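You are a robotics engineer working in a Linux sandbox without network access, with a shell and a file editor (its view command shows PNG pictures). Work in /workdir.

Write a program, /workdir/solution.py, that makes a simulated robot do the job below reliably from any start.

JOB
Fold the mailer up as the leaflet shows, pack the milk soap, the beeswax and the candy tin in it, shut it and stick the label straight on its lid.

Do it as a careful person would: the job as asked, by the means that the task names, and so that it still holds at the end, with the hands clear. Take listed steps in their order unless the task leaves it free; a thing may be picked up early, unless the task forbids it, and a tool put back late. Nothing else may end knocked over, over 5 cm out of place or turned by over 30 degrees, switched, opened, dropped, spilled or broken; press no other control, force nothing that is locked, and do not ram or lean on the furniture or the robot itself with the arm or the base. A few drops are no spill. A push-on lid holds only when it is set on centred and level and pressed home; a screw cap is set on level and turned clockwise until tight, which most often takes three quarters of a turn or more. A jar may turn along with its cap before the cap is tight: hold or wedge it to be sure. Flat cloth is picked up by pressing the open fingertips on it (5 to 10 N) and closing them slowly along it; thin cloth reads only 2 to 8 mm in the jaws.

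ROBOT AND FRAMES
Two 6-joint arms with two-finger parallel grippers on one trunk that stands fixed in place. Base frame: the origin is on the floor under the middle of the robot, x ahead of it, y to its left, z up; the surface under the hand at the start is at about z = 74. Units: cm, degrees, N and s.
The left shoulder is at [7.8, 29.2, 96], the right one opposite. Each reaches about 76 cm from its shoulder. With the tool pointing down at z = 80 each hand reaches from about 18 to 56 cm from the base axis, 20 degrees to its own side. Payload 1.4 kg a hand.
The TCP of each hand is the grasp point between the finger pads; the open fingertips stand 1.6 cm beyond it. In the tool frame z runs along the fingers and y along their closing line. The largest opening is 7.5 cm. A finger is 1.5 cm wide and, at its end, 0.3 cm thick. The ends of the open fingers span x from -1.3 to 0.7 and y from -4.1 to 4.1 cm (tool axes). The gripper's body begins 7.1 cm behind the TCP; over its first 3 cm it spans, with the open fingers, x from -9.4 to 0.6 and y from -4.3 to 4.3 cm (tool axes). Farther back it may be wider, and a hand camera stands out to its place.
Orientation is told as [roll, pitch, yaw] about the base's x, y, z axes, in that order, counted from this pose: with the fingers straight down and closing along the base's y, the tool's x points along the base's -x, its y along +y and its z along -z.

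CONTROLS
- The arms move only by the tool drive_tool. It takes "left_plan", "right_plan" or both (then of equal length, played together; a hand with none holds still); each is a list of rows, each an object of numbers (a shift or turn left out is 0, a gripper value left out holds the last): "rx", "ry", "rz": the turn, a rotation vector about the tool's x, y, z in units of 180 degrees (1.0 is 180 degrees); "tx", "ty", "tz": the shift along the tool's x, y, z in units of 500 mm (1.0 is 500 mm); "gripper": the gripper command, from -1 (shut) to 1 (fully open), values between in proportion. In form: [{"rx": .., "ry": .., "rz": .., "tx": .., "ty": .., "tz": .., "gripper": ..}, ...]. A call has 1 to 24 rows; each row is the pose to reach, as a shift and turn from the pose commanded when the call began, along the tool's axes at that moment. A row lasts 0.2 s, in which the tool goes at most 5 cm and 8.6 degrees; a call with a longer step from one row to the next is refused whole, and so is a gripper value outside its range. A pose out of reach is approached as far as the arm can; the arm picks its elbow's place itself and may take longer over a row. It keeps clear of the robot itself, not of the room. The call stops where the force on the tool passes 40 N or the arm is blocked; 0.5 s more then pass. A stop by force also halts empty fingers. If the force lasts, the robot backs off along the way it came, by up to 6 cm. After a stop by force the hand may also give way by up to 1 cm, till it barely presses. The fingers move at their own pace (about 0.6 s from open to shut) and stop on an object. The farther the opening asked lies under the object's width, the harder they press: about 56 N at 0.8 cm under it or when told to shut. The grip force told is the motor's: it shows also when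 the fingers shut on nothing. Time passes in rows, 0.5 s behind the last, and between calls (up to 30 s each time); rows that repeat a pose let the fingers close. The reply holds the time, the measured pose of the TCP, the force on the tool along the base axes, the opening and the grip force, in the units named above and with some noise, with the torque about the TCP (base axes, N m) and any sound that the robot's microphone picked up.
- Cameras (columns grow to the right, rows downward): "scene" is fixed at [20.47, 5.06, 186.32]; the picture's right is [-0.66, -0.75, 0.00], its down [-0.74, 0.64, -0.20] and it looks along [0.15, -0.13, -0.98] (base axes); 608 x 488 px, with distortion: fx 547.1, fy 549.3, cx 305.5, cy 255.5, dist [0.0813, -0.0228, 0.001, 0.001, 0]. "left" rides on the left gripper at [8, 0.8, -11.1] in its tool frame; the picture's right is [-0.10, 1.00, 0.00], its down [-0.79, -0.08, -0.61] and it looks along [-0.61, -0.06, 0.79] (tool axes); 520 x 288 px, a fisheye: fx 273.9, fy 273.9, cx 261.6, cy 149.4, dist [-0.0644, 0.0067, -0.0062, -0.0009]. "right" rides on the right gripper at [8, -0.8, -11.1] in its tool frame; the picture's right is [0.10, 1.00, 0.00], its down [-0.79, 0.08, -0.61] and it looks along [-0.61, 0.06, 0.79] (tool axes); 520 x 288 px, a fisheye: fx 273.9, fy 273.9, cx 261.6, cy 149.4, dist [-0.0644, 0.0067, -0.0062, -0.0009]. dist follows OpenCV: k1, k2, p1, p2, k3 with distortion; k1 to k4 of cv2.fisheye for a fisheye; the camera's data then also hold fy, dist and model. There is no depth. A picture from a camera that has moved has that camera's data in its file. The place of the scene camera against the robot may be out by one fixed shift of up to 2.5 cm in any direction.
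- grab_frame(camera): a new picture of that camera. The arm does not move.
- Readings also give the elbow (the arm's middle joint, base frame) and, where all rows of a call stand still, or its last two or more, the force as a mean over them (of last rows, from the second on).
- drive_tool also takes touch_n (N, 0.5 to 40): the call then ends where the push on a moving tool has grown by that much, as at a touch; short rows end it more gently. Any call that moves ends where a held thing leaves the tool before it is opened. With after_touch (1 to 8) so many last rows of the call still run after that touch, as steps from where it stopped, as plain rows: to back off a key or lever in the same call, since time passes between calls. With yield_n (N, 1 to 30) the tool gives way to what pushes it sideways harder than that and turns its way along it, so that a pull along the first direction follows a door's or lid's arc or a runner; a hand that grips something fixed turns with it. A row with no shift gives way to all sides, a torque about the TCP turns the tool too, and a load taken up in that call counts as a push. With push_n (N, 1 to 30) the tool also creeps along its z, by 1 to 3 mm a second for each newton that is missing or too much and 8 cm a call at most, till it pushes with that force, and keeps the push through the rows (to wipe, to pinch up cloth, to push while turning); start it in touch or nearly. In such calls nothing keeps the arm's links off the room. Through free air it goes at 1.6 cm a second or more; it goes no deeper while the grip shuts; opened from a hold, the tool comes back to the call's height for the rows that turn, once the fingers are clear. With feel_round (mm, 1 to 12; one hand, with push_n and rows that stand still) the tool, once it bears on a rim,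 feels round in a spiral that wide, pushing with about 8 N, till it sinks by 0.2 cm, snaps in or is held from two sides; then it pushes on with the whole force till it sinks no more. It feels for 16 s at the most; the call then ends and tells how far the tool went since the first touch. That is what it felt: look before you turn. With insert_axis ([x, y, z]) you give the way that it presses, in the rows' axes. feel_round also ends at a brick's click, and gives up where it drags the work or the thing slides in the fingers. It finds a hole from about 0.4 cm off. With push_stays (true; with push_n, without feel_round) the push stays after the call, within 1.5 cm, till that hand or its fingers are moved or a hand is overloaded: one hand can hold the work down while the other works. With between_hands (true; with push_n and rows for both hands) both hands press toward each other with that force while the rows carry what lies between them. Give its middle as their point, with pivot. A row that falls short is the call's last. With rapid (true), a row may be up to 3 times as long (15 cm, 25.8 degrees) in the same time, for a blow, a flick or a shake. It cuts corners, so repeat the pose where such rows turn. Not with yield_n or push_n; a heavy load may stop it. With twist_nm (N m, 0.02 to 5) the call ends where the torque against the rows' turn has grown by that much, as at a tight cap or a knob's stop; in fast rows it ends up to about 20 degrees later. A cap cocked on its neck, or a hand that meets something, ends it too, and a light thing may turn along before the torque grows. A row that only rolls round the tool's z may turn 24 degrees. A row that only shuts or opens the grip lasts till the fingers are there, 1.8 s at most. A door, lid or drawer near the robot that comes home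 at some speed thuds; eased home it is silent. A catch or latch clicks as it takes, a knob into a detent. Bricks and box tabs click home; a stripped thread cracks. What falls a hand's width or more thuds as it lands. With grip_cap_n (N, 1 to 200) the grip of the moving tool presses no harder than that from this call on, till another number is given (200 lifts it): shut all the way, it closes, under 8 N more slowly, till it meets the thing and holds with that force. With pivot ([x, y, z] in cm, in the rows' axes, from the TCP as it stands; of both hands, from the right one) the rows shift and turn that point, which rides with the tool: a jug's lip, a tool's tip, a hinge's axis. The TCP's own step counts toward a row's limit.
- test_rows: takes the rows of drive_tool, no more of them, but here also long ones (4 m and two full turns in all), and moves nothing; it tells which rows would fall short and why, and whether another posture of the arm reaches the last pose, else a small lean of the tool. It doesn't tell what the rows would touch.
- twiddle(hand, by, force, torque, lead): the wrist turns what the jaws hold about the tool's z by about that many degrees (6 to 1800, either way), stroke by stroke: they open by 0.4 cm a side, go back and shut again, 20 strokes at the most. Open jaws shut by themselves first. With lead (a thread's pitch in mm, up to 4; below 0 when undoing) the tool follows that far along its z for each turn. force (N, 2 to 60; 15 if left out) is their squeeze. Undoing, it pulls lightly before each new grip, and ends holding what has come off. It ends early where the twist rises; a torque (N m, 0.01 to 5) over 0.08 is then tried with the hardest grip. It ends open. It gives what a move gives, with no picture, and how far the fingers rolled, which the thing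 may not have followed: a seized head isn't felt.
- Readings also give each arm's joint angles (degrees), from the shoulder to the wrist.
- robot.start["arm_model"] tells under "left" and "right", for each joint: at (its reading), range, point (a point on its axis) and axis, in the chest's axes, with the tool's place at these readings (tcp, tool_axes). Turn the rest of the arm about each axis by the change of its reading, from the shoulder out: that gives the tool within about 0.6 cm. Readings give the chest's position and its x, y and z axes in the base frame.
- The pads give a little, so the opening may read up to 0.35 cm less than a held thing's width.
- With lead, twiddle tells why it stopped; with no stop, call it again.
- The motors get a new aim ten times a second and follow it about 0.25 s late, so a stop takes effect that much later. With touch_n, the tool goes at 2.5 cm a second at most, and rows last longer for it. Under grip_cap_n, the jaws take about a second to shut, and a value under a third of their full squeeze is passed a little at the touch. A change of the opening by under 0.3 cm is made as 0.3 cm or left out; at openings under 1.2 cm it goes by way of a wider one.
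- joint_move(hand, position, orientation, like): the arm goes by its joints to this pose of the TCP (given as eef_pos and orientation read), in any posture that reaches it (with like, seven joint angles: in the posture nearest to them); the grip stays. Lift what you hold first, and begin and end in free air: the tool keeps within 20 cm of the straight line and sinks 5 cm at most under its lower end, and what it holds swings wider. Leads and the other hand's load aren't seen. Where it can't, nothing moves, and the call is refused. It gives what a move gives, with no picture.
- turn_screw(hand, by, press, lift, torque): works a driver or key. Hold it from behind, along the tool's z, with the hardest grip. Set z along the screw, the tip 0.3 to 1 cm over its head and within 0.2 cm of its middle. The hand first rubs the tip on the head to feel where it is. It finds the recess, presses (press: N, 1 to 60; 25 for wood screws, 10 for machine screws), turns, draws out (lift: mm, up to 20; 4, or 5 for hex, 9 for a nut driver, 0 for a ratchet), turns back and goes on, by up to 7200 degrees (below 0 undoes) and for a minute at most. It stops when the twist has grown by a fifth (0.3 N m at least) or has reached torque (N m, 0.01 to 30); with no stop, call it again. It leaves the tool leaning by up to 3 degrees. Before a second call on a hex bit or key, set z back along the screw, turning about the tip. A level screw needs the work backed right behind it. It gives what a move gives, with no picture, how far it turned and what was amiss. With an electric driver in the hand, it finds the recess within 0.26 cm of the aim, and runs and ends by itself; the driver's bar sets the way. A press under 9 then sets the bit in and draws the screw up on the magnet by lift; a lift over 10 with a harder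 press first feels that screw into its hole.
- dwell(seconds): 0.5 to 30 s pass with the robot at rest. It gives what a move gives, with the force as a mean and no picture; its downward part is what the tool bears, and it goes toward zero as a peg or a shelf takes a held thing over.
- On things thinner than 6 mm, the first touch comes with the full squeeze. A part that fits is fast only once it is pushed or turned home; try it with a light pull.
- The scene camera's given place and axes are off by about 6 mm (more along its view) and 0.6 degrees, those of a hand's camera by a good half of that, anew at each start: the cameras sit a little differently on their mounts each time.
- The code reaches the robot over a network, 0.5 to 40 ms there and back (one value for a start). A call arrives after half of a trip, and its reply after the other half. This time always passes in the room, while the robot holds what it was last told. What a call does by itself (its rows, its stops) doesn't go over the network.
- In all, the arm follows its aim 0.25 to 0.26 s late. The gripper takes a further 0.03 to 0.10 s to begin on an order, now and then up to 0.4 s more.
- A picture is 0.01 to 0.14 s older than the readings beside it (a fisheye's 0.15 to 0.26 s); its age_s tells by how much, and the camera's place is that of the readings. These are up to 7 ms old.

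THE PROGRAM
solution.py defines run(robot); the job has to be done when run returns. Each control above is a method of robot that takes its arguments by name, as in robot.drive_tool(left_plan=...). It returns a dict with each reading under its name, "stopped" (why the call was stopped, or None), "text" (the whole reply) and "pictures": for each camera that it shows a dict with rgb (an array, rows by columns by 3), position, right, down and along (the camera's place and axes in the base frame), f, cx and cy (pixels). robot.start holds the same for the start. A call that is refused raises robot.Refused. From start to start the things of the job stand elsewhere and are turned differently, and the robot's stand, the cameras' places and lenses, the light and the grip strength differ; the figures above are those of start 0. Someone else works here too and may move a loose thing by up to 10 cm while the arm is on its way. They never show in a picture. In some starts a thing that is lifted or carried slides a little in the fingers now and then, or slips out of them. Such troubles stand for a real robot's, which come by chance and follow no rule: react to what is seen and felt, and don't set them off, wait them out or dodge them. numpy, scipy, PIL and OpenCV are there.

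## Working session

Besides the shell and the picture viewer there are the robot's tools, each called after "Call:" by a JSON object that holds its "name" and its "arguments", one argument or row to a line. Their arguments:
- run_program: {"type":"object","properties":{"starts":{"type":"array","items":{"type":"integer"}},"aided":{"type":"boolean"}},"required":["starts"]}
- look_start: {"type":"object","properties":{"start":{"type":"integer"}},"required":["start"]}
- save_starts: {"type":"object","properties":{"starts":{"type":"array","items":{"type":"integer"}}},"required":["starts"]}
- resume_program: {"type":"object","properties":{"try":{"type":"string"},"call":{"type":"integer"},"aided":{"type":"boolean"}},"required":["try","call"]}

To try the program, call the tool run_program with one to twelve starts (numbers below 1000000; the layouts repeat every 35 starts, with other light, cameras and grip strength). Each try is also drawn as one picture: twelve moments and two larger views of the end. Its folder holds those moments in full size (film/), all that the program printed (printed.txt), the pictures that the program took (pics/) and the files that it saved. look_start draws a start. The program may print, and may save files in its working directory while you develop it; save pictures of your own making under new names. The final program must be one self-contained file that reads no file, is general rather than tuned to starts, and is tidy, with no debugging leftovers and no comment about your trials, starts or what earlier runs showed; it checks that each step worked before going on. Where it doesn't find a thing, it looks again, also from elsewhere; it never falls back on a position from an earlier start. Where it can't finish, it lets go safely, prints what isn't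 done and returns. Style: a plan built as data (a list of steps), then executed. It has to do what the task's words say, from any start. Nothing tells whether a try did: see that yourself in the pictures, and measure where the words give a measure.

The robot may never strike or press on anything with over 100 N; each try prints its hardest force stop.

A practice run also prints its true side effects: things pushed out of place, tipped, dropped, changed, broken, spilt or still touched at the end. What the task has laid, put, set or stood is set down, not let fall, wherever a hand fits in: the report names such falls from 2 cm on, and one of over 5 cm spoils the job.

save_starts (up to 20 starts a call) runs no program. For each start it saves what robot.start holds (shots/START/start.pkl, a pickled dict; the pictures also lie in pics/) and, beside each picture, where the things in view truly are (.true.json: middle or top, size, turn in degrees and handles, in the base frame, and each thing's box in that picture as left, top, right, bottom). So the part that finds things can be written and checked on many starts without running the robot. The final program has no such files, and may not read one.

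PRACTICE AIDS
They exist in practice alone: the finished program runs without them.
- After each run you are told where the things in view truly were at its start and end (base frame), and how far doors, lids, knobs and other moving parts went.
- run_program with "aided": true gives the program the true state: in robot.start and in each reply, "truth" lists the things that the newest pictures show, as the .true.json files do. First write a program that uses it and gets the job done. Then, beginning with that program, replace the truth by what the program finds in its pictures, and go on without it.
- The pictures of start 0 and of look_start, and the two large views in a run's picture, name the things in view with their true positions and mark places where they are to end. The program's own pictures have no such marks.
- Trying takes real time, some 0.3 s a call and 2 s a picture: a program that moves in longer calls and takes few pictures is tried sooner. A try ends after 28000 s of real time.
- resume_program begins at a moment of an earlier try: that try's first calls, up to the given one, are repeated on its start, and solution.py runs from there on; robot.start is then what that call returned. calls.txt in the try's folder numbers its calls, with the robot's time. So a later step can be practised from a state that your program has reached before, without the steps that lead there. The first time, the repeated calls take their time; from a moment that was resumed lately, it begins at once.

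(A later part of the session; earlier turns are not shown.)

```bash
cd /workdir && cat src/40_scripts.py
```

```text
# ---------------------------------------------------------------- scripts

# The entries of a script:
Move = namedtuple('Move', 'goals step turn hold options')   # straight through the hands' goals
Travel = namedtuple('Travel', 'hand goal')                  # by a free path; no goal: to rest
Scoop = namedtuple('Scoop', 'hand ahead moves undo')        # repeated till the edge is caught
Wait = namedtuple('Wait', 'seconds')
Folded = namedtuple('Folded', 'angles')                     # where the creases should now stand
Glance = namedtuple('Glance', '')                           # the mailer must not have moved
Holding = namedtuple('Holding', 'hand least most')          # the opening must lie in this range

# One hand's hold on the mailer while the other works: the scripts to take it, to bear down on
# it and to leave it.
Hold = namedtuple('Hold', 'hand take bear leave')


def both(goals, step=4.0, turn=6.5, hold=0, **options):
    return Move(goals, step, turn, hold, options)


def move(hand, *goals, **how):
    return both({hand: list(goals)}, **how)


def shifted(goal, shift):
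    return goal._replace(point=goal.point + shift)


def pushing(goal, force):
    return goal._replace(force=np.array(force, float))


def placed_goal(site, goal):
    """A goal given in the frame of a site, in the room's frame."""
    axes, origin = frame(site)
    return goal._replace(point=apply(axes, goal.point) + origin, axes=axes @ goal.axes,
                         force=apply(axes, goal.force))


def pointing(point, along, camera_side, width=0.0, force=ZERO):
    z = unit(along)
    x = unit(camera_side - dot(camera_side, z)[..., None] * z)
    axes = np.stack([x, np.cross(z, x), z], -1)
    return Goal(np.array(point, float), axes, width, np.array(force, float), ZERO)


def leaning(point, toward, tilt, width=0.0, force=ZERO):
    """Fingers down and tilted so that they point toward a bearing, the camera trailing."""
    c, s = cos_sin(np.asarray(tilt, float)[..., None])
    return pointing(point, s * heading(toward) - c * UP, -heading(toward), width, force)


def stance(origin, ahead, near):
    """Goals for a hand that works along `ahead` (u), with its camera on the `near` side (v).
    `tilt` lays the hand back against u and `lean` toward v; `finger` picks the leading (1) or
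    trailing (-1) pad as the contact and `corner` a point along its end."""
    origin, basis = np.array([*origin, 0.0]), np.c_[ahead, near, UP]
    handedness = round(np.linalg.det(basis))
    upright = np.array([[0, 1, 0], [1, 0, 0], [0, 0, -1.0]])

    def goal(u, v, z, tilt=0, lean=0, yaw=0, spin=0, width=0.0, force=ZERO, finger=0, corner=0):
        axes = rot(yaw * UP) @ rot(-tilt * Y) @ rot(-lean * X) @ rot(spin * UP) @ upright
        return Goal(origin + basis @ [u, v, z], basis @ axes * [1, handedness, 1], width,
                    basis @ force, np.array([corner, finger * width / 2 * handedness, 0]))
    return goal


def side_stance(hand, y=WALL_Y):
    return stance((0, SIGN[hand] * y), -SIGN[hand] * Y, -X)


def press(hand, goal, force, height):
    """Come down on a point from a height and bear on it."""
    return [move(hand, shifted(goal, UP * height), shifted(goal, UP)),
            move(hand, goal, pushing(goal, force), step=0.4)]


def scoop(hand, at, length, v):
    """Get a finger under a flat panel whose edge lies at u = -length: its pad lifts the edge by
    friction, and the hand then rolls back about a corner of the pad till the edge slides up it."""
    def pad(u, z, force=ZERO, pose=(7, 0, 10)):
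        return at(u - length, v - 0.7, z, *pose, width=3.8, force=force, finger=-1, corner=-0.7)

    down, push = (0, 0, -4), (5, 0, 0.3)
    moves = [move(hand, pad(-1.2, 3), pad(-1.2, 1.2)),
             move(hand, pad(-1.2, 0), pad(-1.2, 0, down), pad(0.1, 0, down), pad(0.1, 0, (5, 0, -4)),
                  pad(0.1, 0, push), pad(0.2, 1.3, push), step=0.4),
             move(hand, pad(0.2, 1.3, push, (15, 20, 10)), pad(0.2, 1.3, push, (38, 23, -2)), turn=5),
             move(hand, at(1.5 - length, v, 1.2, 48, 10, width=3.8, finger=-1), step=0.6)]
    undo = move(hand, pad(-1.5, 1.5, pose=(40, 10, 0)), pad(-2, 3))
    return [Travel(hand, pad(-1.2, 4)), Scoop(hand, pad(1, 0).point - pad(0, 0).point, moves, undo)]


def arc(at, v, radius, tilts, **pose):
    """Goals behind a wall that is hinged at u = 0 and stands at some angle."""
    def goal(angle, push=0.0):
        c, s = cos_sin(angle)
        return at(-radius * c - 0.45 * s, v, radius * s - 0.45 * c + CARD / 2,
                  np.interp(angle, *tilts), force=(push * s, 0, push * c), **pose)
    return goal


def swing(hand, behind, start, end, push):
    angles = np.linspace(start, end, 9)[1:]
    return move(hand, behind(start), *[behind(a, push) for a in angles], step=1.2, hold=2)


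def ease_off(hand, behind, start, end):
    return move(hand, *[behind(a) for a in np.linspace(start, end, 6)], step=2)


def crease(hand, behind, start):
    """Fold a wall far over and hold it there, so that it springs back to about upright."""
    return [swing(hand, behind, start, 131, 5.5),
            move(hand, behind(140, 10.5), behind(148, 13), step=1.2, hold=2), Wait(6),
            ease_off(hand, behind, 148, 75)]


# Notches in the left half of the flat blank's outline that take a fingertip: x, y and the way out.
FRONT_NOTCH, BACK_NOTCH = (-6.3, 14.8, 135), (6.3, 14.8, 45)
WING_NOTCH, TUCK_NOTCH = (12.5, 10.8, 75), (23.4, 8.3, 50)
NOTCH_PAIRS = [(np.multiply(a, [1, side, side]), np.multiply(b, [1, -side, -side]))
               for a, b in ((BACK_NOTCH, FRONT_NOTCH), (WING_NOTCH, FRONT_NOTCH),
                            (TUCK_NOTCH, FRONT_NOTCH), (FRONT_NOTCH, BACK_NOTCH),
                            (FRONT_NOTCH, WING_NOTCH), (FRONT_NOTCH, TUCK_NOTCH),
                            (WING_NOTCH, WING_NOTCH)) for side in (1, -1)]


def in_notches(arms, notches, spin, site, out=0.0, z=0.0, squeeze=2.5, down=3.0):
    """In the room's frame: the left and the right fingertip in two notches of the blank. The
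    fingers tilt no more than the reach demands, lest they dig in when they push outward."""
    points = at_site(site, np.array([(x, y, z) + out * heading(way) for x, y, way in notches]))
    points, goals = np.moveaxis(points, -2, 0), {}
    for hand, point, opposite in zip(HANDS, points, points[::-1]):
        away = point - arms[hand].shoulder
        tilt = np.clip(2.3 * (norm(away[..., :2]) - 44), 4, 36)
        goal = leaning(point + 0.011 * (tilt[..., None] - 12) * UP, bearing(away), tilt, 0.0,
                       squeeze * unit(opposite - point) - down * UP)
        goals[hand] = goal._replace(axes=goal.axes @ rot(SIGN[hand] * spin * UP))
    return goals


def slide_blank(grip, sites):
    """Take the flat blank through the sites between two fingertips that slide on the table."""
    def through(*poses, **how):
        goals = [grip(*pose) for pose in poses]
        return both({hand: [goal[hand] for goal in goals] for hand in HANDS}, **how)

    first, last = sites[0], sites[-1]
    sliding = through(*[(site,) for site in sites[1:]], step=1.5, hold=1)
    for hand, goals in sliding.goals.items():
        ways = unit(np.diff([goal.point for goal in [grip(first)[hand], *goals]], axis=0))
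        goals[:] = [pushing(goal, goal.force + 1.8 * way) for goal, way in zip(goals, ways)]
    return [*[Travel(*pair) for pair in grip(first, 2, 5, 0, 0).items()], Glance(),
            through((first, 2, 1.2, 0, 0)),
            through((first, 2, 0, 0, 0), (first, 2, 0, 0, 3), (first, 0, 0, 4, 3), step=0.5), sliding,
            through((last, 0, 0, 0, 3), (last, 0.6, 0, 0, 0), (last, 1.1, 2, 0, 0), step=1),
            through((last, 1.1, 6, 0, 0))]


# For the front and back walls the mailer lies across the robot, its lid to the left.
AT_FRONT, AT_BACK = stance((-WALL_X, 0), X, Y), stance((WALL_X, 0), -X, Y)
FROM_FRONT, FROM_BACK = stance((0, 0), X, Y), stance((0, 0), -X, Y)


def lift_front_wall():
    far = FROM_BACK(-10, 3, CARD, 30, spin=90, width=7.5)
    near = FROM_BACK(-1, 3, CARD, 35, spin=90, width=7.5)
    behind = arc(AT_FRONT, 3, 4.9, ([0, 60], [48, 42]), width=3.8, finger=-1)
    return [Travel('left', shifted(far, 4 * UP)), Glance(), *press('left', far, (-2, 0, -16), 4),
            *scoop('right', AT_FRONT, 6.45, 3),
            move('left', far, shifted(far, 2 * UP), step=1), *press('left', near, (-2, 0, -22), 2),
            swing('right', behind, 15, 58, 5), ease_off('right', behind, 58, 20),
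            move('right', *[AT_FRONT(u, 3, z, 48, width=3.8, finger=-1)
                            for u, z in ((-9, 2), (-10, 6))]),
            move('left', near, shifted(near, 5 * UP)), Folded({'front': 25})]


def base_hold():
    goal = FROM_FRONT(-2.5, 0, CARD, 54)
    out = [FROM_FRONT(u, 0, z, 54) for u, z in ((-2.5, 1), (-6, 6), (-14, 7))]
    return Hold('right', [Travel('right', shifted(goal, 6 * UP)), Glance()],
                press('right', goal, (1, 0, -22), 6), [move('right', goal, *out, step=2.5)])


def lift_back_wall():
    """Raise the back wall by the far end of the lid till a finger fits behind it."""
    def under_tuck(angle, push=0.0):
        sag = min(1, angle / 20)
        x, _, z = on_panel('tuck', {'back': angle, 'lid': 14 * sag, 'tuck': 4 * sag}, 26.3, 0, -0.4)
        c, s = cos_sin(angle + 16)
        return AT_BACK(WALL_X - x, 0, z, np.interp(angle, [0, 100], [48, 30]), 22, width=4.5,
                       finger=-1, force=(push * s, 0, push * c))

    return [*scoop('left', AT_BACK, 23.35, 0),
            move('left', *[under_tuck(a, 1.3) for a in np.linspace(5, 110, 12)], step=2.5, hold=2),
            move('left', *[under_tuck(a) for a in np.linspace(95, 48, 4)],
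                 AT_BACK(-20, 0, 21, 40, 25, width=4.5, finger=-1), AT_BACK(-22, 0, 12, 55, 25)),
            Folded({'back': 50})]


def fold_back_wall():
    behind = arc(AT_BACK, 0, 5.3, ([40, 90, 135, 160], [62, 50, 25, 15]), lean=15)
    return [Travel('left', AT_BACK(-15, 0, 7, 62, 20)), move('left', AT_BACK(-12, 0, 6, 62, 15)),
            *crease('left', behind, 32),
            move('left', AT_BACK(-9, 0, 6, 45, 15), AT_BACK(-16, 0, 12, 35, 15)),
            Folded({'back': 83})]


def fold_front_wall():
    inside = FROM_BACK(-2, 0, CARD, 1, 18)
    behind = arc(AT_FRONT, 0, 5.2, ([30, 130], [55, 48]))
    return [Travel('left', FROM_BACK(3, 1, 9, 3, 22)), Glance(),
            move('left', FROM_BACK(3, 0, 3, 3, 18)), *press('left', inside, (-2, 0, -20), 2),
            Travel('right', AT_FRONT(-9, 0, 4, 55)), move('right', AT_FRONT(-8, 0, 1, 55)),
            *crease('right', behind, 12), move('right', AT_FRONT(-10, 0, 9, 45)),
            Folded({'front': 85}), move('left', inside, shifted(inside, 2 * UP),
                                        FROM_BACK(1, 1, 10, 3, 22))]


# From here on the mailer faces the robot, and one hand holds it by the front wall.
def wall_grip(hand, z=3.8, width=0.0):
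    return stance((-WALL_X, 0), X, SIGN[hand] * Y)(0, 4, z, 0, 28, width=width)


def wall_hold(hand):
    grip = wall_grip(hand)
    take = [Travel(hand, wall_grip(hand, 10, 4)), Glance(), move(hand, wall_grip(hand, width=4)),
            move(hand, grip, hold=3, grip_cap_n=200), Holding(hand, 0.08, 0.8)]
    leave = [move(hand, grip), move(hand, wall_grip(hand, width=3), hold=2),
             move(hand, wall_grip(hand, 10, 3))]
    return Hold(hand, take, [move(hand, grip, pushing(grip, -18 * UP), step=0.5)], leave)


def by_front_wall(hand, sites, out=0.0):
    return {hand: placed_goal(sites, wall_grip(hand, 3.8 + 2 * out, out))}


def carry(hand, sites):
    """In the room's frame: lift the front wall a little and take the mailer through the sites."""
    first, last = (placed_goal(site, wall_grip(hand)) for site in (sites[0], sites[-1]))
    lifted = [placed_goal(site, wall_grip(hand, 4.6)) for site in sites]
    return [move(hand, first, *lifted, last, step=1.5, turn=5)]


def fold_ears(hand):
    at, script = side_stance(hand, EAR_Y), []
    for k, name, poses in ((-1, 'back', ([56, 55, 45], [12, 30, 40], [0, -15, -22])),
                           (1, 'front', ([50, 50, 48], [0, 0, 10], [0, 0, 0]))):
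        def behind(angle, push=0.0, radius=4.2):
            c, s = cos_sin(angle)
            normal = np.array([s, -k * c, 0])
            point = np.array([-radius * c, k * (5.75 - radius * s), 3.1]) - 0.6 * normal
            return at(*point, *[np.interp(angle, [0, 90, 155], p) for p in poses],
                      force=push * normal)

        script += [Travel(hand, at(-11, k * 11, 4, 48, 10 - 12 * k)), move(hand, behind(-62)),
                   move(hand, *[behind(a, 2.5) for a in np.linspace(-45, 155, 12)],
                        step=1.5, hold=12),
                   move(hand, behind(120), behind(75), behind(65, radius=7), step=2.5),
                   Folded({f'{hand} {name} ear': 85})]
    return script


def right_back_wall(hand):
    """Folding the ears knocks the back wall outward; push it upright again by the lid's wing."""
    def behind(x, lean, u=-2.2, push=0.0):
        return side_stance(hand, EAR_Y)(u, -x, 11.5, 56, lean, force=(0, push, 0))

    return [Travel(hand, behind(14, 25, -7.5)), move(hand, behind(14, 25)),
            move(hand, behind(9, 10), behind(4.6, -2, push=2.4), step=1.5, hold=4),
            move(hand, behind(9, 10), behind(9, 10, -8)), Folded({'back': 87})]


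def lift_side_wall(hand):
    at = side_stance(hand)
    behind = arc(at, 1, 10.5, ([0, 100], [48, 30]), lean=22, width=4.5, finger=-1)
    return [*scoop(hand, at, 13.47, 1.5), swing(hand, behind, 8, 100, 1.8),
            ease_off(hand, behind, 100, 35),
            move(hand, at(-13, 1, 8, 45, 22, width=4.5, finger=-1),
                 at(-17, 1, 7, 58, 22, width=3)), Folded({hand + ' outer': 45})]


def astride(hand, z, width=0.0, push=0.0, v=1.0):
    return side_stance(hand)(0.35, v, z, 0, 26, width=width, force=-push * UP)


def seat_tabs(hand):
    """Squeeze the doubled wall, then stroke down it lightly, so that its tabs enter their slots."""
    return [move(hand, astride(hand, 2.4), step=1.2, hold=4, grip_cap_n=45),
            move(hand, astride(hand, 2.2), astride(hand, 0.8, push=14), step=0.4, hold=3,
                 grip_cap_n=12),
            move(hand, astride(hand, 0.8), astride(hand, 0.8, 3), hold=2),
            move(hand, astride(hand, 10, 3, v=4), grip_cap_n=200)]


def roll_side_wall(hand):
    """The leading finger rolls the inner wall over while the trailing one backs the outer wall."""
    at = side_stance(hand)
    behind = arc(at, 1, 10.5, ([0, 100], [58, 58]), lean=22, width=3, finger=1)
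    script = [Travel(hand, at(-15, 1, 7, 58, 22, width=3)),
              move(hand, at(-12, 1, 5, 58, 22, width=3, finger=1)),
              swing(hand, behind, 32, 90, 1.8)]
    for angle, tilt, width in ((25, 58, 7.4), (45, 54, 7.4), (70, 46, 7.4), (90, 38, 7.4),
                               (115, 28, 6.2), (135, 18, 4.8), (155, 8, 3.2)):
        c, s = cos_sin(angle)
        push = 3 * min(1, (180 - angle) / 60)
        goal = at(0.3 + 4.6 * s - 0.2 * c, 1, 6.6 + 4.6 * c, tilt, 26, width=width, finger=1,
                  force=(push * c, 0, -push * s))
        script.append(move(hand, goal, step=1.2, hold=2))
    return script + seat_tabs(hand) + [Folded(side_folded(hand))]


def reseat_tabs(hand):
    return [Travel(hand, astride(hand, 10, 4, v=4)), move(hand, astride(hand, 2.4, 4), step=1.5),
            *seat_tabs(hand)]


def click_side_wall(hand):
    top = side_stance(hand)(0.35, 0.5, 6.9, 0, 8, spin=90)
    return [Travel(hand, shifted(top, 3 * UP)), Glance(), *press(hand, top, -14 * UP, 3),
            move(hand, pushing(top, -24 * UP), hold=3), move(hand, top, shifted(top, 3 * UP))]


def item_grip(item, lean, back=0.0):
    """In an item's frame: the open fingers on either side of it, or drawn back from there."""
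    goal = leaning(0.8 * UP, 0, lean, item.width + 2.4)
    return shifted(goal, -back * goal.axes[:, 2])


def pick_up(item, lean, squeeze):
    shut = item_grip(item, lean)._replace(width=0.0)
    holding = Holding('left', item.width - 0.7, item.width + 0.5)
    return [move('left', item_grip(item, lean, 2.5)), move('left', item_grip(item, lean), step=0.8),
            move('left', shut, hold=6, grip_cap_n=squeeze), holding,
            move('left', shifted(shut, 3 * UP), step=0.8), holding]


def set_down(item, lean):
    shut = item_grip(item, lean)._replace(width=0.0)
    return [Travel('left', shifted(shut, 3 * UP)), move('left', shut, step=0.7, hold=1),
            move('left', item_grip(item, lean), hold=3), move('left', item_grip(item, lean, 6))]


def rake(item, tilt, camera_side):
    """Reach over a far item, with x pointing away from the shoulder, and draw it nearer."""
    at = stance((0, 0), X, camera_side * Y)
    beyond = item.length / 2 + item.height * np.tan(np.radians(tilt)) + 0.5
    return [Travel('left', at(beyond - 2, 0, 5, tilt)),
            *press('left', at(beyond, 0, 0, tilt), -2 * UP, 3),
            move('left', at(beyond - 15, 0, 0, tilt, force=-2 * UP), step=1.5),
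            move('left', at(beyond - 13, 0, 1, tilt), at(beyond - 13, 0, 6, tilt))]


def put_in(item, lean):
    hand, (y, nudged) = 'left', item.place

    def at(y, z, width=0.0, x=0.35):
        return leaning([x, y, z], 0, lean, width)

    script = [Travel(hand, at(15, 4.5, x=-3)), Glance(),
              move(hand, at(14.5, 9.6, x=-2), at(y, 9.6, x=-1), at(y, 8), step=3),
              move(hand, at(y, 3), step=1.5),
              Holding(hand, item.width - 0.7, item.width + 0.5),
              move(hand, at(y, 1.05), step=0.6, hold=2),
              move(hand, at(y, 1, item.width + 0.7), hold=3),
              move(hand, at(y, 3.3, item.width + 0.7), step=1.2)]
    end = at(y, 9.5, item.width + 0.7, -1)
    if nudged != y:
        side, half = np.sign(y), item.width / 2
        beside, touching = y - side * (half + 1.5), nudged - side * (half + 0.35)
        end = at(beside, 9.5, x=-1)
        script += [move(hand, at(y, 3.4), at(beside, 3.4), hold=1),
                   move(hand, at(beside, 1.1), at(touching, 1.1), at(beside, 1.3), step=0.7)]
    return script + [move(hand, end)]


WING_SLANT = {'left': 37, 'right': 33}   # unlike, so that the wrists pass above one another


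def wing_grip(hand, wing, lid, width=0.0, out=0.0, reach=3.9):
    axes, shift = fold_panels({'back': 89, 'lid': lid + 1, hand + ' wing': wing})[hand + ' wing']
    c, s = cos_sin(WING_SLANT[hand])
    along = np.array([-c, -SIGN[hand] * s, 0])
    point = np.array([LID_HINGE + 6.3, SIGN[hand] * (WING_Y + reach), 0]) - out * along
    return pointing(axes @ point + shift, axes @ along, axes @ [-s, SIGN[hand] * c, 0], width)


def fold_wings():
    """Pinch both wings, twist them in and lower the lid by them till they are inside the walls."""
    def wings(*poses, **how):
        return both({hand: [wing_grip(hand, *pose) for pose in poses] for hand in HANDS}, **how)

    return [*[Travel(hand, wing_grip(hand, 0, -4, 3.5, reach=9.5)) for hand in HANDS], Glance(),
            wings((0, -4, 3.5), step=1.2), wings((0, -4), hold=3, grip_cap_n=200),
            *[Holding(hand, 0.08, 0.8) for hand in HANDS],
            wings((15, -4), (30, -4), (45, -2), turn=5, hold=1),
            wings((60, 1), (75, 5), (88, 10), (95, 16), turn=5, hold=1),
            wings((95, 24), (95, 30), turn=5, hold=1), wings((94, 36), (92, 42), turn=5, hold=1),
            Folded({'lid': 39, 'left wing': 90, 'right wing': 90})]


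def leave_wing(hand):
    return [move(hand, wing_grip(hand, 92, 42, 1.4), hold=2),
            move(hand, wing_grip(hand, 92, 42, 1.4, 4.5), step=1.5)]


def straddle(lid, tuck, radius, push=0.0, lean=10, tilt=25, above=0.0, y=0.0, width=None):
    """The right hand astride the lid's front crease, its nearer pad on the tuck flap."""
    angles = {'back': 90, 'lid': lid, 'tuck': tuck}
    point = on_panel('tuck', angles, TUCK_HINGE + radius, y, -CARD / 2 - above)
    if width is None and tuck <= 52:
        width = 6.0
    elif width is None:
        normal = np.array([np.cos(np.radians(lid)), 0, np.sin(np.radians(lid))])
        depth = normal @ (on_panel('lid', angles, 20, 0, -CARD / 2) - point)
        width = float(np.clip(depth / np.cos(np.radians(lid - lean)), 0, 7.5))
    c, s = cos_sin(lid + tuck)
    axes = rot(-lean * Y) @ rot(tilt * X) @ np.array([[0, -1, 0], [-1, 0, 0], [0, 0, -1.0]])
    return Goal(point, axes, width, -push * np.array([c, 0, s]), Y * width / 2)


def lid_stop(x, y, z, push=0.0, toward=35, pitch=27):
    """The left fingertip on the left wall, where it bars the wing and holds the box down."""
    c, s = cos_sin(pitch)
    return pointing([x, y, z], c * heading(-toward) - s * UP, heading(-90 - toward), 0.0,
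                    -push * UP)


def fold_tuck():
    """The right hand keeps the lid down while the left one becomes its stop, then folds the flap."""
    def hover(above, y):
        return straddle(42, 0, 5, tilt=45, above=above, y=y, width=2)

    def folding(lid, tuck, radius, push):
        return straddle(lid, tuck, radius, push, np.interp(tuck, [80, 124], [10, 20]),
                        np.interp(tuck, [0, 60], [40, 25]))

    script = [*leave_wing('right'),
              move('right', shifted(wing_grip('right', 92, 42, 1.4, 4.5), -8 * Y),
                   hover(2, -12), hover(2, -2)), move('right', hover(0.5, -2), step=1),
              *leave_wing('left'), move('left', lid_stop(-6, 12.5, 9.5, toward=40)),
              move('left', lid_stop(-5.6, 9, 8.2), lid_stop(-4.3, 7.2, 7.5),
                   lid_stop(-3.5, 6.9, 6.4), lid_stop(-3.5, 6.9, 6.4, 12), step=0.6),
              move('right', folding(42, 0, 5.1, 1), folding(46, 8, 5.1, 3.5), step=0.7, hold=1)]
    return script + [move('right', folding(46, *stage), step=0.7, hold=1) for stage in (
        (22, 5.1, 5.5), (36, 5.1, 6), (50, 5, 6.5), (65, 4.9, 6.5), (80, 4.7, 6), (95, 4.5, 5),
        (112, 4.2, 4))]


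def shut_lid():
    """With flap and lid between the fingers, lower the flap into the box and press the lid home."""
    def lowering(lid, tuck, push):
        goal = straddle(lid, tuck, 4, lean=max(20, lid + tuck / 2 - 92))
        return pushing(goal, -push * UP)

    def on_lid(lid, width, lean, push):
        point = on_panel('lid', {'back': 90, 'lid': lid}, LID_HINGE + 8.2, 0, -CARD / 2)
        return Goal(point, straddle(lid, 0, 0, lean=lean).axes, width, -push * UP, -Y * width / 2)

    lowered = [(50, 122), (55, 122), (60, 120), (64, 118)]
    pressed = [(65, 5.1, 18, 3), (68, 6, 8, 3.5), (74, 7.4, 0, 4), (82, 7.4, 0, 5), (90, 7.4, 0, 6),
               (90, 7.4, 0, 14)]
    return [move('right', lowering(46, 122, 2), hold=1),
            move('left', lid_stop(-3.6, 6.9, 6.4), lid_stop(-4.6, 7.6, 7.3),
                 lid_stop(-5.4, 9.8, 8.2), lid_stop(-4, 16, 10, 0, 30, 35), step=1),
            *[move('right', lowering(*stage, 3.5), step=0.6, hold=1) for stage in lowered],
            *[move('right', on_lid(*stage), step=0.6, hold=2) for stage in pressed],
            move('right', on_lid(90, 7.4, 0, 0), shifted(on_lid(90, 7.4, 0, 0), 4 * UP)),
            Folded(SHUT_BOX)]


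def label_grip(x, z, pitch, camera_side, width=0.0, back=0.0):
    """Fingers above and below the near end of a label that lies along x."""
    c, s = cos_sin(pitch)
    along = c * X - s * UP
    return pointing(np.array([x, 0, z]) - back * along, along, camera_side * Y, width)


def peel_label(pitch, camera_side, pull):
    """In the frame of the label on its feeder."""
    def grip(x=0.0, z=0.0, width=0.0, back=0.0):
        return label_grip(x - 3, FEEDER_SIZE[2] + z, pitch, camera_side, width, back)

    return [Travel('right', grip(0, 2, 3, 6)),
            move('right', grip(0, 0, 3, 3), grip(width=3), step=1, hold=1),
            move('right', grip(), hold=4, grip_cap_n=200),
            move('right', grip(-0.5, 0.5), grip(-1.5, 1), grip(-1.5 - 0.3 * pull, 2.5),
                 grip(-1.5 - pull, 5), grip(-1.5 - pull, 9), step=1)]


def dab(x, y, z=0.0, width=0.0):
    return leaning([x, y, LID_TOP + z], -90, 36, width)


def lay_label(pitch, camera_side):
    """Set the label's far end on the lid, lay it down, hold it there and slide the fingers off."""
    def grip(x, z, width=0.0):
        return label_grip(x, LID_TOP + z, pitch, camera_side, width)

    c, s = cos_sin(pitch + 7)
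    x, z = 4.3 - 7.7 * c, 7.7 * s
    upward = np.array([np.sin(np.radians(pitch)), 0, np.cos(np.radians(pitch))])
    opened = shifted(grip(-2.9, 1, 1.3), 0.6 * upward)
    return [Travel('right', grip(x, z + 3)), Glance(),
            move('right', grip(x, z), grip(x, z - 1.2), grip(-2.4, 2.2), grip(-2.9, 1),
                 step=0.7, hold=1),
            Travel('left', dab(3, 0, 3)), *press('left', dab(3, 0), -6 * UP, 3),
            move('right', opened, hold=3), move('right', shifted(opened, -4.5 * X), step=0.6),
            move('right', shifted(opened, 4 * UP - 6 * X)), Travel('right', None),
            move('left', dab(3, 0), dab(3, 0, 2))]


def press_label():
    script = [Travel('left', dab(2, 0, 2.5, 3.4))]
    for x, y in product((2, -2), (-2.2, 0, 2.2)):
        on, over = dab(x, y, 0, 3.4), dab(x, y, 1.3, 3.4)
        script.append(move('left', over, on, pushing(on, -10 * UP), on, over, step=0.8))
    return script + [move('left', dab(-2, 2.2, 4, 3.4))]
```

```bash
cd /workdir && cat src/30_mailer.py src/60_vision.py
```

```text
# ---------------------------------------------------------------- the things

CARD = 0.28
WALL_X, WALL_Y, EAR_Y, LID_HINGE, TUCK_HINGE, WING_Y = 5.65, 9.33, 9.0, 12.13, 23.12, 8.2
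LID_TOP = 6.6
Panel = namedtuple('Panel', 'parent hinge axis outline')
Item = namedtuple('Item', 'length width height place')

# `place` is where along the mailer's y the item is set down and where it is then nudged to.
ITEMS = {'milk soap': Item(7.2, 4.6, 2.0, (-3.2, -4.8)),
         'beeswax': Item(7.8, 3.0, 1.7, (3.6, 5.6)),
         'candy tin': Item(4.9, 4.9, 1.8, (0.8, 0.8))}
LABEL_SIZE = (9.0, 6.0)
FEEDER_SIZE, FEEDER_BEHIND_LABEL = np.array([12.0, 12.0, 7.5]), 3.8


def cut_panels():
    """The panels of the flat blank, each hinged on its parent."""
    def mirrored(half):
        return half + [(x, -y) for x, y in half[::-1]]

    base = mirrored([(WALL_X, WALL_Y), (-WALL_X, WALL_Y)])
    panels = {
        'base': Panel(None, (0, 0), (0, 0), base),
        'front': Panel('base', (-WALL_X, 0), (0, 1), mirrored(
            [(-WALL_X, 9.1), (-12.1, 9.1), (-12.1, 1.1), (-11.2, 0.5)])),
        'back': Panel('base', (WALL_X, 0), (0, -1), mirrored([(LID_HINGE, 9.1), (WALL_X, 9.1)])),
        'lid': Panel('back', (LID_HINGE, 0), (0, -1), mirrored(
            [(TUCK_HINGE, WING_Y), (LID_HINGE, 8.3)])),
        'tuck': Panel('lid', (TUCK_HINGE, 0), (0, -1), mirrored(
            [(29, 5.8), (28.85, 6.55), (28.45, 7.2), (27.8, 7.6), (27, 7.75), (TUCK_HINGE, 7.75)]))}
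    ear = [(5.95, EAR_Y), (11.8, EAR_Y), (11.8, 11.9), (10.45, 14.3), (6.3, 14.3), (5.95, 13.95)]
    wing = [(12.45, WING_Y), (22.4, WING_Y), (20.5, 13.85), (17.2, 13.85), (15.6, 13),
            (14.2, 11.75), (13, 10.1)]
    inner = [(5.35, 16.52), (5.15, 22.8), (4.15, 22.8), (4.1, 23.05), (1.9, 23.05), (1.85, 22.8)]
    for side, s in SIGN.items():
        def across(half):
            return half + [(-x, y) for x, y in half[::-1]]

        for name, parent, outline in (
                ('front ear', 'front', [(-x, y) for x, y in ear]), ('back ear', 'back', ear),
                ('outer', 'base', across([(5.75, WALL_Y), (5.75, 15.83)])),
                ('top', side + ' outer', across([(5.35, 15.83), (5.35, 16.52)])),
                ('inner', side + ' top', across(inner)), ('wing', 'lid', wing)):
            panels[f'{side} {name}'] = Panel(parent, (0, s * outline[0][1]), (s, 0),
                                             [(x, s * y) for x, y in outline])
    return panels


PANELS = cut_panels()
HINGES = np.array([(*panel.hinge, 0) for panel in PANELS.values()], float)
HINGE_AXES = np.array([(*panel.axis, 0) for panel in PANELS.values()], float)


def fold_panels(angles):
    """Each panel's turn and shift from the flat blank when the creases stand at these angles."""
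    turns = rot(HINGE_AXES * [[angles.get(name, 0.0)] for name in PANELS])
    placed = {None: (np.eye(3), UP * CARD / 2)}
    for (name, panel), turn, hinge in zip(PANELS.items(), turns, HINGES):
        axes, shift = placed[panel.parent]
        placed[name] = axes @ turn, shift + axes @ (hinge - turn @ hinge)
    return placed


def on_panel(name, angles, x, y, z=0.0):
    axes, shift = fold_panels(angles)[name]
    return axes @ [x, y, z] + shift


def trace_outline(outline, spacing):
    """Points along a closed outline, with its direction there and whether they are corners."""
    corners = np.c_[outline, np.zeros(len(outline))]
    points, tangents, starts = [], [], []
    for a, b in zip(corners, np.roll(corners, -1, 0)):
        count = max(1, round(norm(b - a) / spacing))
        points += list(np.linspace(a, b, count, endpoint=False))
        tangents += count * [unit(b - a)]
        starts += [True] + (count - 1) * [False]
    return np.array(points), np.array(tangents), np.array(starts)


def surface_points(angles, spacing=2.0):
    """Points along the rims and across the faces of the mailer."""
    placed, points = fold_panels(angles), []
    for name, panel in PANELS.items():
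        rim = trace_outline(panel.outline, spacing)[0]
        face = np.r_[rim, (2 * rim + rim.mean(0)) / 3, (rim[::2] + 2 * rim.mean(0)) / 3]
        points.append(face @ placed[name][0].T + placed[name][1])
    return np.concatenate(points)


def side_folded(side):
    return {f'{side} {name}': 90 for name in ('front ear', 'back ear', 'outer', 'top', 'inner')}


# The creases' angles at each stage of the leaflet.
FLAT = {}
WALLS_UP = {'front': 85, 'back': 83}
RIGHT_ROLLED = {'front': 90, 'back': 88, **side_folded('right')}
OPEN_BOX = {**RIGHT_ROLLED, 'back': 90, **side_folded('left')}
SHUT_BOX = {**OPEN_BOX, 'lid': 90, 'tuck': 90, 'left wing': 90, 'right wing': 90}


# ---------------------------------------------------------------- seeing

CELL = 0.5
GRID = np.stack(np.meshgrid(np.arange(10, 100, CELL), np.arange(-80, 80, CELL), [TABLE],
                            indexing='ij'), -1)[:, :, 0]
Shape = namedtuple('Shape', 'points tangents normals')
RIMS = [trace_outline(panel.outline, 0.8) for panel in PANELS.values()]
RIM_POINTS, RIM_TANGENTS, RIM_CORNERS = map(np.concatenate, zip(*RIMS))
RIM_PANEL = np.repeat(np.arange(len(RIMS)), [len(rim[0]) for rim in RIMS])
RIM_SPLITS = np.flatnonzero(np.diff(RIM_PANEL)) + 1


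def ramp(value, zero, one):
    return np.clip((value - zero) / (one - zero), 0, 1)


def mailer_shape(site, angles):
    placed, (turn, origin) = fold_panels(angles), frame(site)
    axes, shifts = map(np.array, zip(*[placed[name] for name in PANELS]))
    axes, shifts = (turn @ axes)[RIM_PANEL], (shifts @ turn.T + origin)[RIM_PANEL]
    return Shape(apply(axes, RIM_POINTS) + shifts, apply(axes, RIM_TANGENTS), axes[..., 2])


def camera_pose(data):
    axes = np.stack([data['right'], data['down'], data['along']], -1)
    return np.array(data['position'], float), Rotation.from_matrix(axes).as_matrix()


class Picture:
    """A picture with its camera's pose. Colours are log ratios against the table's green, so
    that the light and the camera's cast drop out: `red` and `blue` to green, and `light`."""

    def __init__(self, data, position, axes):
        self.lens, self.position, self.axes = data, position, axes
        rgb = cv2.GaussianBlur(data['rgb'].astype(np.float32), (0, 0), 0.8) + 4
        red, green, blue = np.moveaxis(np.log(rgb), -1, 0)
        tones = np.stack([red - green, blue - green, green], -1)
        table = self.table_tone(tones)
        self.red, self.blue, self.light = np.moveaxis(tones - table, -1, 0)
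        self.warmth = rgb[..., 0] - np.exp(table[0] - table[1] + 0.28) * rgb[..., 2]
        lit, grey = ramp(self.light, -1.3, -0.9), ramp(self.red + self.blue, 0.12, 0.2)
        brown = self.red - self.blue
        self.green = lit * (1 - grey) * ramp(self.red, 0.16, 0.1) * ramp(self.blue, -0.26, -0.18)
        self.white = grey * ramp(self.light, 0.08, 0.2) * ramp(self.blue, -0.13, -0.07)
        self.card = lit * ramp(brown, 0.28, 0.38) * ramp(self.blue, -0.04, -0.1)
        self.evidence = self.card - self.green - 0.3 * self.white

    def table_tone(self, tones):
        seen = self.sample(tones, GRID[30:130:3, 60:-60:3], np.nan).reshape(-1, 3)
        seen = seen[(seen[:, 0] < 0) & (seen[:, 2] > 3.2)]
        if len(seen) < 20:
            raise Trouble('the table is not in view')
        tone = np.median(seen[seen[:, 0] <= np.percentile(seen[:, 0], 60)], 0)
        for _ in range(4):
            near = norm((seen - tone) / [0.08, 0.08, 0.5])
            tone = np.median(seen[near <= max(1.2, near.min())], 0)
        return tone

    def project(self, points):
        x, y, z = np.moveaxis((points - self.position) @ self.axes, -1, 0)
        lens, k = self.lens, self.lens['dist']
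        if lens['model'] == 'fisheye':
            radius = np.hypot(x, y) + 1e-9
            angle = np.arctan2(radius, z)
            scale = angle / radius * np.polyval([*k[3::-1], 1], np.minimum(angle, 1.25) ** 2)
            u, v = x * scale, y * scale
        else:
            x, y = x / z, y / z
            r2 = np.minimum(x * x + y * y, 1)
            scale = np.polyval([k[4], k[1], k[0], 1], r2) + 2 * (k[2] * y + k[3] * x)
            u, v = x * scale + k[3] * r2, y * scale + k[2] * r2
        return np.stack([lens['f'] * u + lens['cx'], lens['fy'] * v + lens['cy']], -1)

    @staticmethod
    def at_pixels(image, pixels, outside=0.0):
        return cv2.remap(image.astype(np.float32, copy=False), pixels.astype(np.float32), None,
                         cv2.INTER_LINEAR, borderValue=[outside] * 4)

    def sample(self, image, points, outside=0.0):
        return self.at_pixels(image, self.project(points), outside)

    def margin(self, points):
        """How many pixels inside the picture's border the points lie."""
        pixels = self.project(points)
        return np.minimum(pixels, self.red.shape[::-1] - pixels).min(-1)

    def mask(self, polygons):
        mask = np.zeros(self.red.shape, np.uint8)
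        for pixels in polygons:
            cv2.fillPoly(mask, [np.round(pixels * 16).astype(np.int32)], 1, shift=4)
        return mask

    def keep_to_table(self, room):
        """The floor has the colour of card, so what lies beyond the table's rim says nothing."""
        rim = trace_outline([(room.near + 0.5, room.right), (110, room.right), (110, room.left),
                             (room.near + 0.5, room.left)], 3.0)[0] + TABLE * UP
        self.evidence *= self.mask([self.project(rim)])

    def silhouette(self, shape):
        return self.mask(np.split(self.project(shape.points), RIM_SPLITS))

    def overlap(self, shape):
        return float(np.sum(self.evidence, where=self.silhouette(shape) > 0))

    def edges(self, shape, reach):
        """Pair the shape's outline with the card's edges found within so many pixels of it:
        rim indices, shifts onto the card's face, the edges' pixels and their normals."""
        pixels, mask = self.project(shape.points), self.silhouette(shape)
        normals = unit(self.project(shape.points + 0.1 * shape.tangents) - pixels) @ [[0, 1], [-1, 0]]
        behind, before = self.at_pixels(mask, pixels[:, None] + [[-3], [3]] * normals[:, None]).T
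        index = np.flatnonzero((abs(behind - before) > 0.8) & ~RIM_CORNERS)
        if not len(index):
            return index, np.zeros((0, 3)), np.zeros((0, 2)), np.zeros((0, 2))
        normals = normals[index] * np.sign(behind - before)[index, None]
        lift = shape.normals[index] * CARD / 2
        moved = self.project(shape.points[index] + lift) - pixels[index]
        outward = np.sign(dot(moved, normals))[:, None]
        pixels, offsets = pixels[index] + outward * moved, np.arange(-reach - 3, reach + 3.1, 0.5)
        lines = pixels[:, None] + offsets[:, None] * normals[:, None]
        warmth, evidence = self.at_pixels(self.warmth, lines), self.at_pixels(self.evidence, lines)
        drop = warmth[:, 3:-7] - warmth[:, 7:-3]
        a, b, c, offsets = drop[:, :-2], drop[:, 1:-1], drop[:, 2:], offsets[6:-6]
        peak = (b > 6) & (b > a) & (b >= c) & (evidence[:, :-12] > 0.5) & (evidence[:, 12:] < -0.2)
        best = np.arange(len(b)), np.argmax(b * peak * (1 - 0.3 * abs(offsets) / reach), 1)
        a, b, c, good = a[best], b[best], c[best], peak[best]
        found = offsets[best[1]] + 0.25 * (a - c) / np.minimum(a - 2 * b + c, -1e-6)
        return (index[good], (outward * lift)[good], (pixels + found[:, None] * normals)[good],
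                normals[good])


def align(pictures, shape_of, prior, reaches, start=None):
    """Fit the parameters of a shape to the edges in the pictures. Gives them, their information
    and how many points of the outline lie on an edge."""
    x = np.zeros(len(prior)) if start is None else start
    for reach in reaches:
        pairs = [picture.edges(shape_of(x), reach) for picture in pictures]

        def misses(x):
            points = shape_of(x).points
            return np.concatenate([dot(picture.project(points[index] + lift) - pixels, normals)
                                   for picture, (index, lift, pixels, normals)
                                   in zip(pictures, pairs)])

        x, information = fit(misses, prior, max(0.7, reach / 4), x, 2)
    return x, information, int(np.sum(abs(misses(x)) < 1.2))


def locate_mailer(pictures, site, angles, free=()):
    """The mailer's site, the angles of the `free` creases, and the share of its silhouette that
    the pictures gainsay. The search starts from what is expected."""
    def state(x):
        return site + x[:3], {**angles, **{name: angles.get(name, 0) + change
                                           for name, change in zip(free, x[3:])}}

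    def score(x):
        shape = mailer_shape(*state(x))
        return sum(picture.overlap(shape) for picture in pictures) - 0.3 * abs(x[3:]).sum()

    x = climb(score, np.zeros(3 + len(free)), [2, 2, 4] + len(free) * [0], 3)[0]
    for k, name in 2 * list(enumerate(free, 3)):
        trials = np.tile(x, (10, 1))
        trials[1:, k] = np.arange(0, 121, 15) - angles.get(name, 0)
        x = max(trials, key=score)
    x = climb(score, x, [1, 1, 2] + len(free) * [8], 3)[0]
    settled = x.copy()
    x = settled + align(pictures, lambda change: mailer_shape(*state(settled + change)),
                        [0.5, 0.5, 1.5] + len(free) * [2.0], (4, 3, 2))[0]
    shape = mailer_shape(*state(x))
    inside = np.concatenate([picture.evidence[cv2.erode(picture.silhouette(shape), None) > 0]
                             for picture in pictures])
    return *state(x), (np.sum(inside < -0.5) + 50) / (np.sum(abs(inside) > 0.5) + 50)


def search_mailer(picture, site, angles):
    """The likeliest site of a mailer that has been pushed or turned a good way."""
    if not angles:
        return find_blank(picture)[0]
    changes = product(range(-12, 13, 4), range(-12, 13, 4), range(-40, 41, 20))
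    return site + max(changes, key=lambda change: picture.overlap(mailer_shape(site + change, angles)))


def resect(picture, site, prior):
    """The shift and turn, about the site, that take the flat blank to where the picture shows
    it; their information; and the number of edge points that agree."""
    flat, centre = mailer_shape(site, FLAT), frame(site)[1]

    def shape_of(x):
        turn = rot(x[3:])
        return Shape((flat.points - centre) @ turn.T + centre + x[:3], flat.tangents @ turn.T,
                     flat.normals @ turn.T)

    x = climb(lambda x: picture.overlap(shape_of(x)), np.zeros(6), [2, 2, 1, 0, 0, 4], 3)[0]
    return align([picture], shape_of, prior, (12, 8, 5, 3, 3), x)


def seat_scene_camera(picture, site):
    """The blank's site, and the pose of the fixed camera set right by the blank's known size.
    What this camera then shows is the room's frame; the arms are calibrated to it."""
    x, _, agreeing = resect(picture, site, [5, 5, 2.5, 0.4, 0.4, 10])
    site = site + x[[0, 1, 5]]
    centre, back = frame(site)[1], rot(np.r_[x[3:5], 0]).T
    return site, (back @ (picture.position - centre - x[2] * UP) + centre, back @ picture.axes), agreeing


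def best_placement(evidence, outlines, bearings, margin=0.0):
    """The site at which outlines cover the most evidence, given on the grid, and its mean there
    less that in a margin round them."""
    size = int((max(norm(np.array(outline)).max() for outline in outlines) + margin) / CELL) + 2
    best = -np.inf, None
    for angle in bearings:
        inside = np.zeros((2 * size + 1,) * 2, np.float32)
        for outline in outlines:
            cells = np.array(outline) @ rot(angle * UP)[:2, :2].T / CELL + size
            cv2.fillPoly(inside, [np.round(cells[:, ::-1] * 16).astype(np.int32)], 1, shift=4)
        around = cv2.dilate(inside, None, iterations=int(margin / CELL)) - inside
        stencil = inside / inside.sum() - around / max(around.sum(), 1)
        scores = cv2.filter2D(evidence, -1, stencil, borderType=cv2.BORDER_CONSTANT)
        cell = np.unravel_index(scores.argmax(), scores.shape)
        best = max(best, (scores[cell], (*GRID[cell][:2], angle)), key=lambda pair: pair[0])
    return np.array(best[1]), best[0]


def find_blank(picture):
    outlines = [panel.outline for panel in PANELS.values()]
    return best_placement(picture.sample(picture.evidence, GRID), outlines, range(-180, 180, 5))


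def find_table(picture, room):
    green = ndimage.binary_opening(picture.sample(picture.green, GRID) > 0.5, np.ones((3, 3)))
    rows, columns = (np.flatnonzero(green.sum(axis) * CELL > 8) for axis in (1, 0))
    if not (len(rows) and len(columns)):
        raise Trouble('the table is not in view')
    room.near, (room.right, room.left) = GRID[rows[0], 0, 0], GRID[0, columns[[0, -1]], 1]


def find_leaflet(picture, room, blank):
    """The leaflet is the largest pale patch at the back of the table; fit a line to its foot."""
    covered = cv2.dilate(picture.silhouette(mailer_shape(blank, FLAT)), None, iterations=4)
    pale = picture.sample((1 - picture.green) * (picture.light > 0) * (1 - covered), GRID) > 0.5
    pale &= (abs(GRID[..., 0] - room.near - 49) < 11) & (abs(GRID[..., 1]) < 45)
    patches, count = ndimage.label(ndimage.binary_opening(pale, np.ones((2, 5))))
    if count:
        patch = patches == 1 + np.bincount(patches.ravel())[1:].argmax()
        x, y = np.where(patch, GRID[..., 0], np.inf).min(0), GRID[0, :, 1]
        x, y = x[x < x.min() + 8] - CELL / 2, y[x < x.min() + 8]
        line = fit(lambda k: np.median(x) + k[0] + k[1] * (y - y.mean()) - x, [5, 1], 0.4)[0]
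        room.leaflet = np.array([np.median(x) + line[0], y.mean(), line[1]])


def footprint(length, width):
    """The outline of a thing that is round where length and width are the same."""
    if length == width:
        return heading(np.arange(0, 360, 20.0))[:, :2] * length / 2
    return np.array([(1, 1), (1, -1), (-1, -1), (-1, 1)]) * [length / 2, width / 2]


def fit_face(picture, evidence, outline, heights, site):
    """Refine the site of a thing so that its outline at these heights takes in the most evidence."""
    rim = trace_outline(outline, 1.5)[0]
    points = np.concatenate([rim + height * UP for height in heights])

    def score(site):
        hull = cv2.convexHull(picture.project(at_site(site, points)).astype(np.float32))
        return np.sum(evidence, where=picture.mask([hull[:, 0]]) > 0)

    return climb(score, site, [0.8, 0.8, 8], 5)[0]


def item_colour(picture, name, table_light=-np.inf):
    red, blue = picture.red, picture.blue
    if name == 'candy tin':
        return ramp(red + blue, 0.42, 0.52) * ramp(red, 0.28, 0.38) * ramp(picture.light, -1.8, -1.4)
    if name == 'beeswax':
        return ramp(blue, -0.36, -0.46) * ramp(red + blue, 0, -0.1)
    return picture.green * ramp(picture.light - table_light, 0.12, 0.25)


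def find_item(picture, name, where):
    """The site of an item within the cells `where` of the grid, or None. The soap is a paler
    green than the table round it; the others have their own colour round a white print."""
    item = ITEMS[name]
    top, outline = GRID + item.height * UP, footprint(item.length, item.width)
    light = picture.sample(picture.light * picture.green, top)
    background = cv2.medianBlur(np.uint8(np.clip(128 + 100 * light, 0, 255)), 35) / 100 - 1.28
    colour = picture.sample(item_colour(picture, name), top)
    printed = (1 - picture.green) * (1 - picture.card) * ramp(picture.light, -0.8, -0.5)
    if name == 'milk soap':
        colour *= ramp(light - background, 0.12, 0.25)
    else:
        framed = cv2.dilate(colour, np.ones((11, 11), np.uint8)) * picture.sample(printed, top)
        colour = np.maximum(colour, 0.7 * framed)
    bearings = [0] if item.length == item.width else range(-90, 90, 10)
    site, score = best_placement(colour * where, [outline], bearings, 1.0)
    if score < 0.35:
        return None
    cell = np.unravel_index(norm(GRID[..., :2] - site[:2]).argmin(), where.shape)
    own = item_colour(picture, name, background[cell])
    evidence = 2 * own - np.maximum(own, picture.green + picture.card)
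    if name == 'milk soap':
        return fit_face(picture, evidence, outline, [item.height], site)
    return fit_face(picture, evidence + 0.3 * printed, outline, [0.3, item.height], site)


def shows_in_box(picture, name, site):
    floor = np.array(list(product(np.arange(-5, 5.1, CELL), np.arange(-8, 8.1, CELL), [1.8])))
    return picture.sample(item_colour(picture, name), at_site(site, floor)[None]).sum() * CELL ** 2 > 3


def find_label(picture, where):
    """The site of the label on its dark feeder, its x pointing from the free end to the feeder."""
    top, outline = GRID + FEEDER_SIZE[2] * UP, footprint(*LABEL_SIZE)
    white = cv2.morphologyEx(picture.sample(picture.white, top), cv2.MORPH_CLOSE, np.ones((4, 4)))
    dark = picture.sample(ramp(picture.light, -0.3, -0.6), top)
    beside_dark = cv2.blur(dark, (25, 25)) > 0.12
    site, score = best_placement(white * (where & beside_dark), [outline], range(-90, 90, 10), 1.5)
    if score < 0.45:
        return None
    evidence = 2 * ramp(picture.light, -0.1, 0.3) * (1 - picture.green) - 1
    site = fit_face(picture, evidence, outline, [FEEDER_SIZE[2]], site)
    ends = at_site(site, np.array([[(k * 7, y, FEEDER_SIZE[2]) for y in range(-4, 5)]
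                                   for k in (1, -1)]))
    ahead, behind = picture.sample(picture.light, ends).mean(1)
    return site if ahead < behind else site + [0, 0, 180]


# A hand camera's sight of the flat blank: the joint readings, the blank's place and turn in the
# camera's axes, its middle in the room, and the weights of a miss.
Sight = namedtuple('Sight', 'q place turn centre weights')
ERROR_SPREAD = [1.5, 2, 2, 4, 2, 4, 1.5, 1.5, 1, 1, 1] + 3 * [0.5] + 3 * [0.4]


def sight_of_blank(data, pose, q, room):
    picture = Picture(data, *pose)
    picture.keep_to_table(room)
    x, information, agreeing = resect(picture, room.site, 3 * [3] + 3 * [6])
    if agreeing < 50:
        return None
    centre = frame(room.site)[1]
    spread = np.linalg.inv(information) + np.diag(3 * [0.1 ** 2] + 3 * [0.2 ** 2])
    return Sight(q, (centre + x[:3] - picture.position) @ picture.axes, picture.axes.T @ rot(x[3:]),
                 centre, np.linalg.inv(np.linalg.cholesky(spread)))


def calibrate(arm, sights):
    """Set the arm's error from its sights; gives how many of them bear it out."""
    q, place, turn, centre, weights = map(np.array, zip(*sights))

    def misses(error):
        position, axes = arm.camera(q, error)
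        return apply(weights, np.c_[position + apply(axes, place) - centre,
                                    turn_between(np.eye(3), axes @ turn)])

    for scale in (np.inf, 6, 2.5):
        arm.error = fit(lambda error: misses(error).ravel(), ERROR_SPREAD, scale, arm.error, 3)[0]
    return int(np.sum(norm(misses(arm.error)) < 5))
```

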